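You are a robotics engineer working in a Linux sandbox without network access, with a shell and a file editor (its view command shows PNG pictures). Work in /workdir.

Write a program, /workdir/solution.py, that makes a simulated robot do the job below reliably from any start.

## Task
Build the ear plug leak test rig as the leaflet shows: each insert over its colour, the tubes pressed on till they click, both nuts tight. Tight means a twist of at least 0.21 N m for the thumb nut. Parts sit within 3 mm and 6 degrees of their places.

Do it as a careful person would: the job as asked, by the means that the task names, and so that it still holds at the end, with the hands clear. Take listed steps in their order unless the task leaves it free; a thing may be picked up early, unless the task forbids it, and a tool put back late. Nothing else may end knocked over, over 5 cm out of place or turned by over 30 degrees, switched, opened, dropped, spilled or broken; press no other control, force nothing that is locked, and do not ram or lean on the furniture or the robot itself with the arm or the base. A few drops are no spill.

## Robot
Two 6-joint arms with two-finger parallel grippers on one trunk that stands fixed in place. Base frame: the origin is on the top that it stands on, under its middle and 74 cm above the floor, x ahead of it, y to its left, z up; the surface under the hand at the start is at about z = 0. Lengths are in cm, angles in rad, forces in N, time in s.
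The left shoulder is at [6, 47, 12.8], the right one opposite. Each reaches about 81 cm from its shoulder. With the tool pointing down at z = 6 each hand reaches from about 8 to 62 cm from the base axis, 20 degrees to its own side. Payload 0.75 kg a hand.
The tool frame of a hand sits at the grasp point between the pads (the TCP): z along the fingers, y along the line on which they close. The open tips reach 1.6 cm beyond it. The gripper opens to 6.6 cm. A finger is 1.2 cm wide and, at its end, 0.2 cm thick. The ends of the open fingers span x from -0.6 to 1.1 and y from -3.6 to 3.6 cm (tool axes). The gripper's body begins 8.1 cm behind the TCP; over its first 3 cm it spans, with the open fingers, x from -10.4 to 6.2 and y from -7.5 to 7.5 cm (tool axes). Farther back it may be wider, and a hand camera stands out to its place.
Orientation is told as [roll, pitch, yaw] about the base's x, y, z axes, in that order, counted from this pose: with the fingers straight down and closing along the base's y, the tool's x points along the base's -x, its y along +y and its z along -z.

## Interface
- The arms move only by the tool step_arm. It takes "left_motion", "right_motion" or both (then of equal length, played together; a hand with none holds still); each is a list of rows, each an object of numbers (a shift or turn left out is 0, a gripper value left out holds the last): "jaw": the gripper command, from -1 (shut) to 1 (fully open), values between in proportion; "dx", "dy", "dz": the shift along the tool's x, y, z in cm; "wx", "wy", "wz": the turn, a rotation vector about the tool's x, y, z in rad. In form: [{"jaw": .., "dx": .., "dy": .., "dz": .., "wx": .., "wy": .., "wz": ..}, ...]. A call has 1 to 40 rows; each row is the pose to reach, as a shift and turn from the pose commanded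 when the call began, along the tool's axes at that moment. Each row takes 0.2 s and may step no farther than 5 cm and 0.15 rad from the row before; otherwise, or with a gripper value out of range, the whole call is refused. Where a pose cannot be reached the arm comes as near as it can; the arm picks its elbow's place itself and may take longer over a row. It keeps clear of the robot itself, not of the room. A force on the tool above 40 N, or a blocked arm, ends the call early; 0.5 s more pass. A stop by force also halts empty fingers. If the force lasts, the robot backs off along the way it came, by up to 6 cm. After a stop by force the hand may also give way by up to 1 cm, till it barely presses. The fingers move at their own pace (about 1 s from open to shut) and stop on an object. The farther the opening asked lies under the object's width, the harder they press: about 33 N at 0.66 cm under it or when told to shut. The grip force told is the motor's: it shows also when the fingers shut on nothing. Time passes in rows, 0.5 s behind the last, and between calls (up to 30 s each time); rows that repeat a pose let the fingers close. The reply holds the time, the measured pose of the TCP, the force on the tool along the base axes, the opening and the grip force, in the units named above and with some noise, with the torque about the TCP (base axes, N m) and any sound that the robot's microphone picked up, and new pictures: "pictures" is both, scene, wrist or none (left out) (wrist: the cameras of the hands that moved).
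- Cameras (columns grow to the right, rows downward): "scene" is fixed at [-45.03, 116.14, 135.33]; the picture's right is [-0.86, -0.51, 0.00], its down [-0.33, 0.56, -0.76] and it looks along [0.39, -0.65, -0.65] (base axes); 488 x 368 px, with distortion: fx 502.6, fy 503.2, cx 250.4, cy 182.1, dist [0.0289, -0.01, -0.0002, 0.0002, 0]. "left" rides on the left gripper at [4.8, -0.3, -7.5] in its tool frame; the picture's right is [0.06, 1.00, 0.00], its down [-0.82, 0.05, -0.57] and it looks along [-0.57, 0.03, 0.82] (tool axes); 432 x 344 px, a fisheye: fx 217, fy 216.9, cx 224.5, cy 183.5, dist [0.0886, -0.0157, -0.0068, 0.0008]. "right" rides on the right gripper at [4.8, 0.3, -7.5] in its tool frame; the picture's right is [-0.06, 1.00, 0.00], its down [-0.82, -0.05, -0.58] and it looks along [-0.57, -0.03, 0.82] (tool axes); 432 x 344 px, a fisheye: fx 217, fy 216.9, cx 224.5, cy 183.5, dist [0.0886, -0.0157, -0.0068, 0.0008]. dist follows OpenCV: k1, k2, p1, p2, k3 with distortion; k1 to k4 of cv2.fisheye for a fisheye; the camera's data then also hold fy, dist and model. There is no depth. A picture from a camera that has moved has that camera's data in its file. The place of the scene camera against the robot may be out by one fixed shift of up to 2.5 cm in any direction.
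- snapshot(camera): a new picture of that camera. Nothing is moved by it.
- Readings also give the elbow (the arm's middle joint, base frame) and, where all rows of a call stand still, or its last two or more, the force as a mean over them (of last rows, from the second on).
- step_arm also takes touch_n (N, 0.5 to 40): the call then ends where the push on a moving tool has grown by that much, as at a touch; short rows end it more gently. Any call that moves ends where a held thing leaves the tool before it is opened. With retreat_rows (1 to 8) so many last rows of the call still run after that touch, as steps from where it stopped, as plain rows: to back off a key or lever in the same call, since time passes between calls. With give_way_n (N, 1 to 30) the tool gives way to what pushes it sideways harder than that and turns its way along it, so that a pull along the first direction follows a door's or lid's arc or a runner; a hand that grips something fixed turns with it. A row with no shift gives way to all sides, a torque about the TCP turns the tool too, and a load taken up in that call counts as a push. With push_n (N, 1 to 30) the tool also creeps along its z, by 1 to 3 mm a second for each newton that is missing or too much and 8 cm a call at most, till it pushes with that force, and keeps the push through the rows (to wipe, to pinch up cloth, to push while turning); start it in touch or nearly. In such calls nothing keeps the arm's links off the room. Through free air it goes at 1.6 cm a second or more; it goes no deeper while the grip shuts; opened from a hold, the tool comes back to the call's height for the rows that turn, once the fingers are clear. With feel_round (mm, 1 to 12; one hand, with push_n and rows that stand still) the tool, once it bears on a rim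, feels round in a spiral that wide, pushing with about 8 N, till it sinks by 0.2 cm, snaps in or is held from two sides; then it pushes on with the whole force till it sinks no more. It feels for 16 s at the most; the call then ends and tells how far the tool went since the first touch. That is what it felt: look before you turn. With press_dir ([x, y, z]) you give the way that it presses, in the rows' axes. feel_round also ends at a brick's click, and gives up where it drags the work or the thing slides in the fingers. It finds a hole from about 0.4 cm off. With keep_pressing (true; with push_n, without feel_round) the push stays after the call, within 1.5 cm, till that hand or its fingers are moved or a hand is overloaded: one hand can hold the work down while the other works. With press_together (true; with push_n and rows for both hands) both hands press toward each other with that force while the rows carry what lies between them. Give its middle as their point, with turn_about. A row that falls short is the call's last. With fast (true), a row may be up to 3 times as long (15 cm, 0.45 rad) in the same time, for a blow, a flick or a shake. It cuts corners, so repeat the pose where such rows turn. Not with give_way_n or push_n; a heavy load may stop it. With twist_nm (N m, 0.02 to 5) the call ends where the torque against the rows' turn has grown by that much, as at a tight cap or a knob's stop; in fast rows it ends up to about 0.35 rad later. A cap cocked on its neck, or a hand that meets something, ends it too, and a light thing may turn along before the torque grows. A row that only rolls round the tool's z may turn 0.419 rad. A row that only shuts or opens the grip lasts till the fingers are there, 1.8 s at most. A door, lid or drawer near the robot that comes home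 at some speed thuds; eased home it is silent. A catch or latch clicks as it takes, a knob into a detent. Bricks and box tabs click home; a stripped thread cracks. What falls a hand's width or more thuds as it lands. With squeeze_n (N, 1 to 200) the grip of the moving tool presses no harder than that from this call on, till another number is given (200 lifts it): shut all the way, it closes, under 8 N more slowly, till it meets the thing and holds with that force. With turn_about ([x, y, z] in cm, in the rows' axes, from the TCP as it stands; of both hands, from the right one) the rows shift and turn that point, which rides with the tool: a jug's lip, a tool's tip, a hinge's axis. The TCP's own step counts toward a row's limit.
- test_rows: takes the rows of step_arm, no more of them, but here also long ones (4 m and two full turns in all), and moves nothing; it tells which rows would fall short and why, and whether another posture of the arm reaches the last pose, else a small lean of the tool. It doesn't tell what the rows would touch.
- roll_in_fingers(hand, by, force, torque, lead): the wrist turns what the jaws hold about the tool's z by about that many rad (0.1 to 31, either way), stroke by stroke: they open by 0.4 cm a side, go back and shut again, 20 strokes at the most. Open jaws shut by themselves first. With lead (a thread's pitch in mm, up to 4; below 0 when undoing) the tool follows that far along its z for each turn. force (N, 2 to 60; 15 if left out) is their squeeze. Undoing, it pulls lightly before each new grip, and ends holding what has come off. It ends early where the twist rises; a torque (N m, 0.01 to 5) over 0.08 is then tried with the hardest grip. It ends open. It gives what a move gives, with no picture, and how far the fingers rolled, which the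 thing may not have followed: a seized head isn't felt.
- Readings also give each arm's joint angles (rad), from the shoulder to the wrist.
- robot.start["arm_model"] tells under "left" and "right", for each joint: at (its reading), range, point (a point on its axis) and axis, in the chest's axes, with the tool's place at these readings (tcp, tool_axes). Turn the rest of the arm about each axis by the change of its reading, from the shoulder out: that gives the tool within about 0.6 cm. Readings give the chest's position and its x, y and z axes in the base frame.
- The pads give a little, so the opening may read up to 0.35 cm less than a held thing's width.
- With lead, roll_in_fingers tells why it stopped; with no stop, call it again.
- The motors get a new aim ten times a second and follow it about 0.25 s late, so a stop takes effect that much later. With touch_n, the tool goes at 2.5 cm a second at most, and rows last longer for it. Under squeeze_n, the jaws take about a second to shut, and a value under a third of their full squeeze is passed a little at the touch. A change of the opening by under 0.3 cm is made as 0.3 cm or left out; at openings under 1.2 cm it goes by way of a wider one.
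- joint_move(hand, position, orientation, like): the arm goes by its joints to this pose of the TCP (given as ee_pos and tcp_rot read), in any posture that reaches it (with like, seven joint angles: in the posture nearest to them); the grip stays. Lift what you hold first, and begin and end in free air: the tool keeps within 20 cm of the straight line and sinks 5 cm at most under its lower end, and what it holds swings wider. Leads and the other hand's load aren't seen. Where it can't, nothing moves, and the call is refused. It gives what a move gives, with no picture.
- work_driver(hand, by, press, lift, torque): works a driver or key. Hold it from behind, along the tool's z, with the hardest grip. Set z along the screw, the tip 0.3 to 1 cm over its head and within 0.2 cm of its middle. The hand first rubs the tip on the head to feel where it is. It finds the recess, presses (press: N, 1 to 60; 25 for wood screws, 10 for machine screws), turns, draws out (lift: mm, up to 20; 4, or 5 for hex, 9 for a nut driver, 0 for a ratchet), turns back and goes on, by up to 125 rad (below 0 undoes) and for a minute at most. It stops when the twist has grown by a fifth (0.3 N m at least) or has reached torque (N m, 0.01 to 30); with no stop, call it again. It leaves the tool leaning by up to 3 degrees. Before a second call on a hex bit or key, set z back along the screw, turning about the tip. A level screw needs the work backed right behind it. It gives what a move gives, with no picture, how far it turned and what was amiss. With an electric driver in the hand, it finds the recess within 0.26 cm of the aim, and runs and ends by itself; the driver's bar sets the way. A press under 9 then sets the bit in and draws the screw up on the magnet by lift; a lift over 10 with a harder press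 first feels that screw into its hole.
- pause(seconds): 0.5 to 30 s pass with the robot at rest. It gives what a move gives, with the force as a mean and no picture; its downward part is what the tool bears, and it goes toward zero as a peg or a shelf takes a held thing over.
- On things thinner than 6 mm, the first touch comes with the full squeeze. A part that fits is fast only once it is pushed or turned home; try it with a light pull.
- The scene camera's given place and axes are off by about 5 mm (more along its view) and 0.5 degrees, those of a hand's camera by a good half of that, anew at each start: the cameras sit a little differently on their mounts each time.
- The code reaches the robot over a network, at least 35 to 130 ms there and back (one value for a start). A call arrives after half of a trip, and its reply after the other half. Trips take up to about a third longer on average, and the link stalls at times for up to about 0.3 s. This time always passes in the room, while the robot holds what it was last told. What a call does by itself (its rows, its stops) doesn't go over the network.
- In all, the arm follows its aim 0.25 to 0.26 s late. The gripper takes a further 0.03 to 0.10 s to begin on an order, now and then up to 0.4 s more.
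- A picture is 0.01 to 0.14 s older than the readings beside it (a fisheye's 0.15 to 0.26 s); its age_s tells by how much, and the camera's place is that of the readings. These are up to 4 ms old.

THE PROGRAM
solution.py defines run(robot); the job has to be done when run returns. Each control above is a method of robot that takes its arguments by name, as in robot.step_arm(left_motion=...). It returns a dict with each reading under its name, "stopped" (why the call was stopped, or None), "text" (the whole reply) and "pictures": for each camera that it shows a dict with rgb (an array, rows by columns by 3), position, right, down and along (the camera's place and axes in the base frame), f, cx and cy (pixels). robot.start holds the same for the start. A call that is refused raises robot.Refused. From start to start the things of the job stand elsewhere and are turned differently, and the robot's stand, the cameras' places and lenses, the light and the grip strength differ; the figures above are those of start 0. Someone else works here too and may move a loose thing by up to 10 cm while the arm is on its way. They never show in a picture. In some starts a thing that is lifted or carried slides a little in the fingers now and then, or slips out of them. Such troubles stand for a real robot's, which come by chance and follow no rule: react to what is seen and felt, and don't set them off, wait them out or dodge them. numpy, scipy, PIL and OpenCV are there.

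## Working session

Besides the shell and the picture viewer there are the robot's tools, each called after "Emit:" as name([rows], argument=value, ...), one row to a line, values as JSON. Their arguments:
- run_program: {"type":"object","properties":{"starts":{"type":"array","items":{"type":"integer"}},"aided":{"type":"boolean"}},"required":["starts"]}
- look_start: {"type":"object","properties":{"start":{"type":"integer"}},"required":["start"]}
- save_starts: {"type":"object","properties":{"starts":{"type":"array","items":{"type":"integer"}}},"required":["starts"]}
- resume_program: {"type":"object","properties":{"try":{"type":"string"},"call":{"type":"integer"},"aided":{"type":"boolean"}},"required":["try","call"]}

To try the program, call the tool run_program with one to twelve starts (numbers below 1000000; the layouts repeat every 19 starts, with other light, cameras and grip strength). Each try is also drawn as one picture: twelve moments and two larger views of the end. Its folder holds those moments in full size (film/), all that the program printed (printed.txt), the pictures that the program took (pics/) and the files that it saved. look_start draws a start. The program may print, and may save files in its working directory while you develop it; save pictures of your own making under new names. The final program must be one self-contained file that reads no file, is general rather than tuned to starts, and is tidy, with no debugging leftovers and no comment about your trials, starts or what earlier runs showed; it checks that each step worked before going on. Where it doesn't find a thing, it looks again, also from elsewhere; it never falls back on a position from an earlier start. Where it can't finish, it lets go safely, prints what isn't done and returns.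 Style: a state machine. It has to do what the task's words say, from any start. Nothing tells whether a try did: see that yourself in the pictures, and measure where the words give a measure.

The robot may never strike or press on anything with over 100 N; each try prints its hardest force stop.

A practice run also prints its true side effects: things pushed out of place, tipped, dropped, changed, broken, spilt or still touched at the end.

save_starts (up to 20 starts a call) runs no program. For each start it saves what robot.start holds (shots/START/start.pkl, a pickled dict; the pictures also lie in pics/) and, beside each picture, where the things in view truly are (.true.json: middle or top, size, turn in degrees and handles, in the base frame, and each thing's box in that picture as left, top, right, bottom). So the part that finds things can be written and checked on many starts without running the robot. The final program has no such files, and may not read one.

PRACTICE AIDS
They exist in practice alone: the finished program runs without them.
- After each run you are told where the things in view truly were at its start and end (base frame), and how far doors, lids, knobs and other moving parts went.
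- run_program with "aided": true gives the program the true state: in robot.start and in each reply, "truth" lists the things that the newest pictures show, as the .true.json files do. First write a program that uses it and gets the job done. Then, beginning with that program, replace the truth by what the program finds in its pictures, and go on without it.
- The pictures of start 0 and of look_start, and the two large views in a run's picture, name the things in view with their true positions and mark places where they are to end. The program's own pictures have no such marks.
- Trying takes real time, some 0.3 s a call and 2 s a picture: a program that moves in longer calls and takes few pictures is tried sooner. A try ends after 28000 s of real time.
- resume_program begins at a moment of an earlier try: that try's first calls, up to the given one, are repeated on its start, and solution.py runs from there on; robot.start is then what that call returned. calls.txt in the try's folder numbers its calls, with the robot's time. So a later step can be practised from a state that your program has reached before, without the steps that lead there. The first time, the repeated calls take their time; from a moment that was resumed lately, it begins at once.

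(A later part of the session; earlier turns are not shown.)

```bash
cd /workdir && cat src/40_vision.py; for f in dev/harness.py dev/dbg.py dev/e3.py dev/e5.py dev/build.py dev/ed.py dev/st.py dev/load.py dev/t3.py dev/t5.py; do echo "#### $f"; cat $f; done
```

```text
# ------------------------------------------------------------------------------------ vision

# Chroma (log red/green, log blue/green) of each material, counted from the table's.
TONES = {"table": (0.0, 0.0), "grey": (-0.18, 0.27), "blue": (-0.65, 0.72), "green": (-0.72, -0.13),
         "orange": (0.38, -0.42), "brass": (0.08, -0.68), "teal": (-0.84, 0.35)}
TONE_INDEX = {name: index for index, name in enumerate(TONES)}


class View:
    """One picture of a hand camera, with the readings that go with it."""

    def __init__(self, arm, reply):
        self.arm, self.lens = arm, reply["pictures"][arm.name]
        self.joints = arm.read_joints(reply)
        self.opening = reply[arm.name + "_gripper_width"]
        axes = Rotation.from_matrix(np.array([self.lens[k] for k in ("right", "down", "along")]).T)
        self.mount = inv(arm.nominal_tool(self.joints)) @ frame(axes.as_matrix(), self.lens["position"])
        arm.mounts.append(untwist(self.mount))
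        image = cv2.GaussianBlur(self.lens["rgb"].astype(np.float32), (0, 0), 0.7)
        self.size = np.array(image.shape[1::-1])
        self.slopes = cv2.Sobel(image, -1, 1, 0) / 8, cv2.Sobel(image, -1, 0, 1) / 8
        log = np.log(cv2.GaussianBlur(image, (0, 0), 0.7) + 6)
        self.colour = np.dstack([log[..., 0] - log[..., 1], log[..., 2] - log[..., 1], log.mean(2)])
        rows, columns = np.indices(image.shape[:2])
        self.field = np.pad(np.hypot(columns - self.lens["cx"], rows - self.lens["cy"])[4:-4, 4:-4] < 250, 4)
        self.clear = self.clear_of_fingers()
        self.tones = self.ridges = None
        self.loads = []  # the shape of what the hand holds, with its pose in the camera's frame

    def camera(self):
        return self.arm.camera(self.joints, self.mount)[0]

    def project(self, points):
        """Pixels of points that are given in the camera's frame."""
        radius = np.hypot(points[..., 0], points[..., 1]) + 1e-9
        angle = np.minimum(np.arctan2(radius, points[..., 2]), 1.35)
        scale = angle * np.polyval(np.r_[self.lens["dist"][3::-1], 1], angle ** 2) / radius
        return points[..., :2] * scale[..., None] * (self.lens["f"], self.lens["fy"]) + (self.lens["cx"], self.lens["cy"])

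    def pick(self, layer, pixels):
        index = np.clip(np.rint(pixels), 0, self.size - 1).astype(int)
        return layer[index[..., 1], index[..., 0]]

    def clear_of_fingers(self):
        """The pixels that show neither the fingers nor the rim of the lens."""
        covered = np.zeros(self.size[::-1], np.uint8)
        for finger in self.project(apply(inv(self.arm.mount()), fingers(self.opening))):
            for near, far in zip(finger, finger[1:]):
                cv2.fillConvexPoly(covered, cv2.convexHull(np.vstack([near, far]).astype(np.int32)), 1)
        gap = cv2.distanceTransform(1 - covered, cv2.DIST_L2, 3)
        dark = ((self.lens["rgb"].max(2) < 62) & (gap < self.arm.mount_doubt)).astype(np.uint8)
        dark = cv2.dilate(cv2.morphologyEx(dark, cv2.MORPH_OPEN, np.ones((3, 3))), np.ones((7, 7)))
        return self.field & (gap > 3) & (dark == 0)

    def between_fingers(self):
        """The view of a held part, which the fingers never cover."""
        view = copy.copy(self)
        view.clear, view.ridges = self.field, None
        return view

    def classify(self, table_colour):
        """Names each pixel's material, after following the picture's white balance."""
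        pixels = self.colour[self.clear][::5]
        for _ in range(2):
            alike = pixels[norm(pixels[:, :2] - table_colour[:2]) < 0.15]
            if len(alike) > 1000:
                table_colour = np.median(alike, axis=0)
        self.colour = self.colour - table_colour
        self.tones = np.argmin([norm(self.colour[..., :2] - tone) for tone in TONES.values()], axis=0)

    def find_edges(self, pixels, normals, printed, reach):
        """The offset along each normal to the likeliest edge, and whether there is one."""
        steps = np.arange(-reach - 1, reach + 1.01, 0.5)
        across = pixels[:, None] + steps[:, None] * normals[:, None]
        rise = 0
        for side in (-1.2, 0, 1.2):
            at = (across + side * (normals[:, None, ::-1] * (1, -1))).astype(np.float32)
            for axis in (0, 1):
                rise = rise + cv2.remap(self.slopes[axis], at, None, cv2.INTER_LINEAR) * normals[:, None, None, axis] / 3
        rise = np.where(printed[:, None], 3 * np.gradient(rise.mean(2), axis=1), norm(rise))
        peak = (rise[:, 1:-1] > rise[:, :-2]) & (rise[:, 1:-1] >= rise[:, 2:])
        merit = peak * np.minimum(rise[:, 1:-1], 14) * np.exp(-0.5 * (steps[1:-1] / (0.6 * reach)) ** 2)
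        best = merit.argmax(1) + 1
        before, top, after = (rise[np.arange(len(pixels)), best + k] for k in (-1, 0, 1))
        offset = steps[best] + np.clip(0.25 * (before - after) / np.minimum(before - 2 * top + after, -1e-6), -0.5, 0.5)
        return offset, peak.any(1) & (top > 3.0)

    def ridge_maps(self):
        """Blurred edge strength for eight directions of the normal."""
        if self.ridges is None:
            strength = [np.minimum(norm(self.slopes[0] * np.float32(np.cos(a)) + self.slopes[1] * np.float32(np.sin(a))), 12)
                        for a in np.arange(8) * np.pi / 8]
            pure = [np.where(self.clear, np.maximum(strength[k] - 0.7 * strength[k - 4], 0), np.float32(1)) for k in range(8)]
            self.ridges = np.array([cv2.GaussianBlur(layer, (0, 0), 1.5) for layer in pure])
        return self.ridges


class Edges(NamedTuple):
    """The edge points of a thing that are in sight."""
    points: np.ndarray
    runs: np.ndarray      # the thing's axis along which each edge runs
    printed: np.ndarray
    pixels: np.ndarray
    normals: np.ndarray
    jacobian: np.ndarray  # how far each pixel moves along its normal with the thing's pose


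@dataclass
class Fit:
    """A thing's pose in a camera's frame, with what the edges say about it (twists in the thing's frame)."""
    pose: np.ndarray
    information: np.ndarray = None
    target: np.ndarray = None
    count: int = 0       # edge points in sight
    matched: float = 0   # the share of them that lies on an edge
    weakest: float = 0   # that share for the edges of the worst direction
    coloured: float = 0  # the share of the surface in sight that has the thing's colour

    def good(self):
        return self.count >= 20 and self.matched > 0.55 and self.weakest > 0.35 and self.coloured > 0.5

    def merit(self):
        return self.count * self.matched * self.good()


class Fitter:
    """Fits one shape to one view, near a guess. All poses are in the camera's frame."""

    EDGE_SIGMA = 0.7

    def __init__(self, view, shape, tone, guess, axes, sigma, blockers=()):
        self.view, self.shape, self.tone, self.guess, self.blockers = view, shape, tone, guess, blockers
        self.stiffness = adjoint(inv(axes) @ guess) / np.asarray(sigma)[:, None]

    def in_sight(self, points):
        seen = (points[:, 2] > 0.5) & self.view.pick(self.view.clear, self.view.project(points))
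        for shape, pose in self.blockers:
            if seen.any():
                seen[seen] = ~shape.hides(inv(pose)[:3, 3], apply(inv(pose), points[seen]), grow=0.05)
        return seen

    def edges(self, pose):
        eye = inv(pose)[:3, 3]
        points, tangents, printed = self.shape.outline(eye)
        seen = ~self.shape.hides(eye, points) & self.in_sight(apply(pose, points))
        points, tangents = points[seen], tangents[seen]
        pixels = self.view.project(apply(pose, points))
        slopes = np.stack([self.view.project(apply(pose, points + 0.01 * axis)) - pixels for axis in np.eye(3)], 1) / 0.01
        normals = unit(np.einsum("nk,nkd->nd", tangents, slopes))[:, ::-1] * (-1, 1)
        pull = np.einsum("nkd,nd->nk", slopes, normals)
        return Edges(points, abs(tangents).argmax(1), printed[seen], pixels, normals, np.c_[np.cross(points, pull), pull])

    def surface(self, pose):
        """Points a little inside the thing that nothing else covers."""
        middle = self.shape.skin.mean(0)
        points = middle + 0.75 * (self.shape.skin[self.shape.skin[:, 2] < 9] - middle)
        return points[self.in_sight(apply(pose, points))]

    def refine(self, pose, reaches=(4, 3, 2, 2)):
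        prior = self.stiffness.T @ self.stiffness
        for reach in reaches:
            _, runs, printed, pixels, normals, jacobian = self.edges(pose)
            if len(pixels) < 12:
                return Fit(pose)
            offsets, found = self.view.find_edges(pixels, normals, printed, reach)
            step = np.zeros(6)
            for _ in range(4):
                weights = found / (1 + (4 * (offsets - jacobian @ step) / reach) ** 2) / self.EDGE_SIGMA ** 2
                information = jacobian.T @ (weights[:, None] * jacobian)
                pull = jacobian.T @ (weights * offsets)
                step = np.linalg.solve(information + prior, pull - prior @ untwist(inv(self.guess) @ pose))
            pose = pose @ twist(step)
        target = np.linalg.solve(information + 0.05 * prior, pull - information @ step)
        range_sigma = norm(pose[:3, 3]) * 0.3 / (np.ptp(pixels, axis=0).max() + 1)
        noise = np.diag([0.002] * 3 + [0.04] * 3) ** 2
        noise[3:, 3:] += range_sigma ** 2 * np.outer(unit(pose[:3, 3]), unit(pose[:3, 3]))
        noise = adjoint(inv(pose)) @ noise @ adjoint(inv(pose)).T
        hits = found & (abs(offsets - jacobian @ step) < 1.0)
        weakest = min((hits[runs == axis].sum() + 3) / ((runs == axis).sum() + 4) for axis in range(3))
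        return Fit(pose, np.linalg.solve(np.eye(6) + information @ noise, information), target, len(pixels),
                   hits.mean(), weakest, self.share(pose, self.tone))

    def share(self, pose, tone):
        """How much of the thing's place shows this material; low where little of it is in sight."""
        tones = self.view.pick(self.view.tones, self.view.project(apply(pose, self.surface(pose))))
        return np.sum(tones == TONE_INDEX[tone]) / (len(tones) + 3)

    def search(self):
        """The pose within the guess's doubt that best lies on edges and on the thing's colour."""
        points, _, _, _, normals, _ = self.edges(self.guess)
        if len(points) < 12:
            return self.guess
        rng = np.random.default_rng(0)
        keep = rng.permutation(len(points))[:120]
        direction = np.rint(np.arctan2(normals[keep, 1], normals[keep, 0]) * 8 / np.pi).astype(int) % 8
        probes = np.vstack([points[keep], rng.permutation(self.surface(self.guess))[:30]])
        ridges, toned = self.view.ridge_maps(), self.view.tones == TONE_INDEX[self.tone]
        mean, scatter, scale = np.zeros(6), np.eye(6), np.linalg.inv(self.stiffness)
        for count in (1500, 1000, 500, 400, 400, 300, 300):
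            trials = rng.multivariate_normal(mean, scatter, count)
            twists = trials @ scale.T
            moved = probes @ Rotation.from_rotvec(twists[:, :3]).as_matrix().transpose(0, 2, 1) + twists[:, None, 3:]
            index = np.clip(np.rint(self.view.project(apply(self.guess, moved))), 0, self.view.size - 1).astype(int)
            on_edge, inside = index[:, :len(keep)], index[:, len(keep):]
            score = ridges[direction, on_edge[..., 1], on_edge[..., 0]].mean(1) - 0.03 * (trials ** 2).sum(1)
            score += 3 * toned[inside[..., 1], inside[..., 0]].sum(1) / max(inside.shape[1], 1)
            best = trials[np.argsort(-score)[:30]]
            mean, scatter = best.mean(0), 1.5 * np.cov(best.T) + 0.001 * np.eye(6)
        return self.guess @ twist(scale @ mean)

    def run(self, thorough=False):
        fit = self.refine(self.guess)
        if thorough or fit.matched < 0.75 or not fit.good():
            fit = max(fit, self.refine(self.search(), (3, 2, 2)), key=Fit.merit)
        return fit


#### dev/harness.py
import pickle,time,traceback,types,sys,copy
np.set_printoptions(precision=2,suppress=True,linewidth=190)
class Spy:
    def __init__(s,robot): s.robot=robot;s.start=robot.start;s.Refused=robot.Refused;s.log=[('start',{},robot.start)]
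    first=0
    def n(s): return s.first+len(s.log)-1
    def __getattr__(s,name):
        def f(**k):
            r=getattr(s.robot,name)(**k);s.log.append((name,k,r));return r
        return f
    def save(s): pickle.dump(s.log,open('log.pkl','wb'))
def extra(r): return [l for l in r['text'].split('\n') if not l.startswith(('time','left_','right_','chest','left joints','right joints'))]
def upgrade(b):
    W=b.world
    for x in W.bodies+W.retired+[b.part]:
        if x is not None and 'shape' not in x.__dict__: x.shape=SHAPES[x.kind]
    for x in list(W.bodies):
        if x.kind in('deck','bar') and x.seat is not None and not(x is b.part and getattr(b,'placed',False)): W.join(x)
    return b
#### dev/dbg.py
def rd(a,name): return np.array(a.link.readings[f"{a.name}_{name}"])
Arm.read=rd
def overlay(b,view,name,extra=(),k=2):
    o=cv2.resize(view.lens['rgb'][...,::-1],None,fx=k,fy=k,interpolation=cv2.INTER_CUBIC);C=inv(view.camera())
    items=[(x.shape,C@x.pose,(0,0,255)) for x in b.world.bodies]+[(s,p,(255,0,255)) for s,p in list(view.loads)+list(extra)]
    for i,(s,p,col) in enumerate(items):
        f=Fitter(view,s,'grey',p,p,np.ones(6),[(a,c) for j,(a,c,_) in enumerate(items) if j!=i])
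        for u in f.edges(p).pixels: cv2.circle(o,tuple((((u+.5)*k-.5)*16).astype(int)),10,col,-1,cv2.LINE_AA,4)
    cv2.putText(o,name,(4,16),0,0.6,(0,255,255),1);cv2.imwrite(name+'.jpg',o)
_call=Link.call
def call(l,name,**k):
    r=_call(l,name,**k)
    if r['stopped'] or extra(r): print('   #%d %s'%(l.robot.n(),name),r['stopped'] or '',*extra(r))
    return r
Link.call=call
_straight=Arm.straight
def straight(a,pose,step,**k):
    _straight(a,pose,step,**k);M=a.tool(a.joints)
    if Debug.verbose: print('   #%d z %.2f err'%(a.link.robot.n(),pose[2,3]),((M-pose)[:3,3]*10).round(1),'F',a.read('force'),'w',a.opening)
Arm.straight=straight
_push=Arm.push
def push(a,pose,f0,f):
    c=a.link.clicked;_push(a,pose,f0,f)
    if Debug.pushes or c!=a.link.clicked: print('   push',f,((a.tool(a.joints)-pose)[:3,3]*10).round(1),a.read('force'),a.opening)
Arm.push=push
def register():
    m=types.ModuleType(__name__);m.__dict__.update(globals());sys.modules[__name__]=m
class Debug(Builder):
    verbose=False;pushes=False
    def __init__(s,robot):
        s.spy=Spy(robot);super().__init__(s.spy);s.t0=time.time()
    def n(s): return s.spy.n()
    def dump(s,state):
        register();keep=(s.spy,s.space,s.view);s.spy=s.link.robot=s.space=None
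        if keep[2] is not None: s.view=copy.copy(s.view);s.view.slopes=s.view.colour=s.view.ridges=None
        try: pickle.dump((s,state,keep[0].n()),open('state%03d.pkl'%keep[0].n(),'wb'))
        finally: s.spy,s.space,s.view=keep;s.link.robot=s.spy
    @staticmethod
    def resume(robot,path):
        register();s,state,n=pickle.load(open(path,'rb'));s.spy=s.link.robot=Spy(robot);s.spy.first=n;s.t0=time.time()
        fresh=Builder(s.spy)
        if 'arm' not in s.__dict__: s.arm=s.pick.arm
        for k,v in fresh.__dict__.items(): s.__dict__.setdefault(k,v)
        for k,v in fresh.world.__dict__.items(): s.world.__dict__.setdefault(k,v)
        s.todo=STEPS[-len(s.todo):];upgrade(s)
        s.space=Space([x for x in s.world.bodies if x is not s.part])
        if s.view is not None:
            v=s.view;w=View(v.arm,{**s.link.readings,'pictures':{v.arm.name:v.lens}});v.arm.mounts.pop();v.slopes,v.colour=w.slopes,w.colour;v.classify(s.table_colour)
        return s,getattr(s,state)
    def look(s):
        g=s.grip;P=s.world.base.pose if s.world.base else None;old=list(s.world.bodies)
        try: shown=super().look()
        finally: overlay(s,s.view,'v%03d'%s.n())
        d=untwist(inv(P)@s.world.base.pose)
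        gd=None if g is None else untwist(g@inv(s.grip))*np.r_[[57.3]*3,[10]*3]
        print('   #%d look'%s.n(),''.join(x.kind[0] for x in shown),*(['base d %.1f %.1f %.1f'%(d[3]*10,d[4]*10,np.degrees(d[2]))] if norm(d[3:])>0.03 else []),*(['grip d',gd.round(1)] if g is not None and abs(gd).max()>0.8 else []),*(['UNSEEN'] if g is not None and not s.grip_seen else []),*(['miss',(s.misses()*[10,10,1]).round(2).tolist(),'Fz',s.arm.read('force')[2]] if g is not None and s.drop and norm(s.misses()[0,:2])<1 else []),*['GONE '+str(x) for x in old if x not in s.world.bodies])
        return shown
def drive(b,state,stop=lambda b,st:False):
    try:
        while state:
            b.dump(state.__name__)
            if stop(b,state): break
            print('#%d t%.0f/%.0f %s %s'%(b.n(),b.link.readings['time'],time.time()-b.t0,state.__name__,b.step if b.todo else ''),flush=True)
            st=state
            try: state=state()
            except Setback as e: print('SETBACK',end=' ');state=b.after(e);continue
            if state==b.approach or st==b.reroute: print('   ',b.drop.arm.name,b.part.centre,'cost %.1f %.1f'%(b.pick.cost,b.drop.cost),'tilt %.0f'%np.degrees(np.arctan2(-b.drop.grip[0,2],-b.drop.grip[2,2])),'h',b.pick.height,b.drop.height,'' if b.spot is None else b.spot[:2,3])
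    except Exception: print(traceback.format_exc()[-1200:])
    finally: b.spy.save()
#### dev/e3.py
def run(robot):
    import os;print(os.path.exists('/workdir/runs/011_start19/log.pkl'))
    b=Debug(robot);drive(b,b.survey,lambda b,st:b.step.kind=='tube' and st.__name__=='seat')
#### dev/e5.py
def run(robot):
    b,st=Debug.resume(robot,'/workdir/runs/041_start19/state882.pkl');a=b.arm;j0=a.spun
    try:
        for k in range(40):
            a.spin(0.08,0.06);print('%.2f:%.2f'%(a.spun-j0,a.torque),end=' ')
            if k%8==7: b.look()
        b.leave_nut();b.look()
    except Exception: print(traceback.format_exc()[-900:])
    b.spy.save()
#### dev/build.py
import sys,glob
src=''.join(open(f).read() for f in sorted(glob.glob('/workdir/src/[0-9]*.py'))).rstrip('\n')+'\n'
if len(sys.argv)>1: src+='\n\n'+open('/workdir/dev/harness.py').read()+''.join(open(f).read() for f in sys.argv[1:])
open('/workdir/solution.py','w').write(src)
print(src.count('\n'),'lines')
#### dev/ed.py
def sub(f,a,b,n=1):
    f=__import__('glob').glob('/workdir/src/%s*.py'%f)[0] if str(f).isdigit() else f
    s=open(f).read();assert s.count(a)>=1,(f,a);assert n==0 or s.count(a)==1,('many',a);open(f,'w').write(s.replace(a,b))
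#### dev/st.py
exec(open('/workdir/dev/replay.py').read().split("if __name__")[0])
import types
_m=types.ModuleType('<run_path>');_m.__dict__.update(globals());sys.modules['<run_path>']=_m
_logs={}
def state(run,n):
    return upgrade(pickle.load(open(f'/workdir/runs/{run}/state{n:03d}.pkl','rb'))[0])
def logof(run):
    if run not in _logs:
        L=pickle.load(open(f'/workdir/runs/{run}/log.pkl','rb'));first=min(int(f[-7:-4]) for f in glob.glob(f'/workdir/runs/{run}/state*.pkl'));_logs[run]={first+i:x for i,x in enumerate(L)}
    return _logs[run]
def viewof(b,run,n):
    r=logof(run)[n][2];arm=[a for a in b.arms if a.name in r['pictures']][0];v=View(arm,r);v.classify(b.table_colour);return v
def draw(v,items,box=None,k=3,gamma=0.7):
    o=cv2.resize((255*(v.lens['rgb'][...,::-1]/255.)**gamma).astype(np.uint8),None,fx=k,fy=k,interpolation=cv2.INTER_CUBIC)
    for s,p in items:
        f=Fitter(v,s,'grey',p,p,np.ones(6));_,_,pr,px,nm,_=f.edges(p)
        if not len(px): continue
        off,fd=v.find_edges(px,nm,pr,2)
        for u,a,b_ in zip(px,off,fd): cv2.circle(o,tuple((((u+.5)*k-.5)*16).astype(int)),22,(0,255,255) if b_ and abs(a)<1 else (255,0,255),-1,cv2.LINE_AA,4)
    return o if box is None else o[box[1]*k:box[3]*k,box[0]*k:box[2]*k]
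#### dev/load.py
import pickle,glob,json,sys,time,os
os.environ.setdefault('OMP_NUM_THREADS','1')
import numpy as np
np.set_printoptions(precision=3,suppress=True,linewidth=190)
for _f in sorted(glob.glob('/workdir/src/[0-9]*.py')): exec(compile(open(_f).read(),_f,'exec'))
def truth(s):
    seen={}
    for c in ['scene','left','right']:
        for t in json.load(open(f'/workdir/shots/{s%19}/pics/000_{c}.true.json'))['things']: seen[(t['name'],tuple(t['centre']))]=t
    return list(seen.values())
def tile(ims,out,cols=4):
    ims=list(ims)
    while len(ims)%cols: ims.append(np.zeros_like(ims[0]))
    cv2.imwrite(out,np.vstack([np.hstack(ims[i:i+cols]) for i in range(0,len(ims),cols)]))
PAL=np.array([[60,100,140],[200,200,200],[255,0,0],[0,200,0],[0,80,255],[0,255,255],[255,255,0]],np.uint8)
#### dev/t3.py
exec(open('/workdir/dev/load.py').read())
def draw(v,w,k=2):
    o=cv2.resize(v.lens['rgb'][...,::-1],None,fx=k,fy=k,interpolation=cv2.INTER_CUBIC);C=inv(v.camera())
    for b in w.bodies:
        f=Fitter(v,b.shape,b.tone,C@b.pose,C@b.pose,np.ones(6),[(x.shape,C@x.pose) for x in w.bodies if x is not b])
        for u in f.edges(C@b.pose)[2]: cv2.circle(o,tuple((((u+.5)*k-.5)*16).astype(int)),12,(0,0,255),-1,cv2.LINE_AA,4)
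    return o
def errs(w,s):
    out=[]
    for b in w.bodies:
        nm={'deck':'plate'}.get(b.kind,b.kind);ts=[t for t in truth(s) if nm in t['name']]
        ts=ts or [dict(centre=[0,0,0],yaw=0)];c=b.centre if b.kind!='base' else b.pose[:3,3]
        t=min(ts,key=lambda t:norm(np.array(t['centre'][:2])-c[:2]));e=c[:2]-t['centre'][:2]
        yaw=np.degrees(np.arctan2(b.pose[1,0],b.pose[0,0]))
        q=np.array([(f.count,f.matched,f.weakest) for *_,f in b.sightings])
        out.append(f"{b.kind[:3]} {norm(e)*10:.1f}"+(f"/{(yaw-t['yaw']+90)%180-90:.1f}" if b.kind in('base','deck','bar','tray','leaflet') else '')+f"({len(q)},{np.median(q[:,1]):.2f},{np.min(q[:,2]):.2f})")
    return ' '.join(out)
if __name__=='__main__':
  for d in sys.argv[1:]:
    t0=time.time();s=int(d.split('start')[1])
    log=pickle.load(open(d+'/log.pkl','rb'));arms={h:Kinematics(h) for h in('left','right')}
    V=[View(arms[h],r) for n,k,r in log[1:] for h in arms if h in r.get('pictures',{})][:16]
    tc=np.median(np.vstack([v.colour[:140][v.clear[:140]][::7] for v in V]),0)
    for v in V: v.classify(tc)
    w=World(list(arms.values()));w.find_base(V);n0=[x[0].name[0] for x in w.base.sightings];t1=time.time()
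    w.resight(V);t2=time.time();plan=w.detect(V,INVENTORY);t3=time.time();w.resight(V)
    print(s,''.join(n0),len(w.bodies),'t %.1f %.1f %.1f %.1f'%(t1-t0,t2-t1,t3-t2,time.time()-t3),errs(w,s),flush=True)
    pickle.dump((w,V),open(d+'/world.pkl','wb')) if len(sys.argv)==2 else 0
  tile([draw(v,w,1.3) for v in V[1:16:2]],'dev/m.png',4)
#### dev/t5.py
exec(open('/workdir/dev/load.py').read())
class R: start=pickle.load(open('/workdir/shots/0/start.pkl','rb'))
def world(s):
    B=[]
    for t in truth(s):
        k={'plate':'deck'}.get(t['name'].split()[-1],t['name'].split()[-1]);P=shift(*t['centre'][:2])
        if k in('base','deck','bar','tray','insert','nut'): B.append(Body(k,'brass' if k=='nut' else 'grey',P@turn(z=np.radians(t['yaw']))))
        if k=='tube': B.append(Body(k,'grey',P@turn(z=np.radians(t['yaw']+90))@LYING_TUBE))
        if k=='leaflet': B.append(Body(k,'grey',P@turn(z=np.radians(t['yaw']))@shift(y=-5.35)@LEANING_LEAFLET))
    if not any(b.kind=='leaflet' for b in B):
        LF=pickle.load(open('/workdir/dev/leaflets.pkl','rb'))
        B.append(Body('leaflet','grey',LF[s if s in LF else 0]))
    for b,c in zip([b for b in B if b.kind=='insert'],LABELS): b.tone=c
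    return sorted(B,key=lambda b:b.kind!='base')
def tilt(g): return np.degrees(np.arctan2(-g[0,2],-g[2,2]))
def simulate(b,out):
    for step in STEPS:
        b.todo=[step]
        for _ in range(3):
            t=time.process_time()
            try: b.plan()
            except Setback as e:
                out.append('<<%s: %s>>'%(step.kind,e));c=[x for x in b.world.bodies if (x.kind,x.tone)==(step.kind,step.tone) and x.seat is None]
                if c: c[0].pose=b.world.base.pose@step.seat;c[0].seat=step.seat
                break
            p,q=b.pick,b.drop;ld=apply(inv(p.symmetry@p.grip),b.part.shape.skin)
            try: n=len(b.space.route(p.arm,p.top,q.top,WIDTH[step.kind],apply(inv(p.grip),b.part.shape.skin)))
            except Setback: n='X'
            out.append('%s:%s%.1f/%d/%s%s'%(step.kind[:3],p.arm.name[0],p.cost+q.cost,tilt(p.grip),n,'' if b.spot is None else '>(%d,%d)'%tuple(b.spot[:2,3]))+('[%ds]'%(time.process_time()-t) if time.process_time()-t>8 else ''))
            b.part.pose=b.place()
            if b.spot is None: b.part.seat=step.seat;break
        if step.kind=='tube':
            sp=Space([x for x in b.world.bodies if x is not b.part]);S=sp.stations(b.arms,'tube',b.world.base.pose@step.seat,3.0,ON_RIM).values()
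            out.append('rim%d'%tilt(min(S,key=lambda s:s.cost).grip) if S else '<<rim>>')
if __name__=='__main__':
  for s in map(int,sys.argv[1:]):
    b=Builder(R);b.world.bodies=world(s);b.world.base=b.world.bodies[0];out=[];t0=time.time()
    simulate(b,out)
    print(s,'%.0fs'%(time.time()-t0),' '.join(out),flush=True)
```

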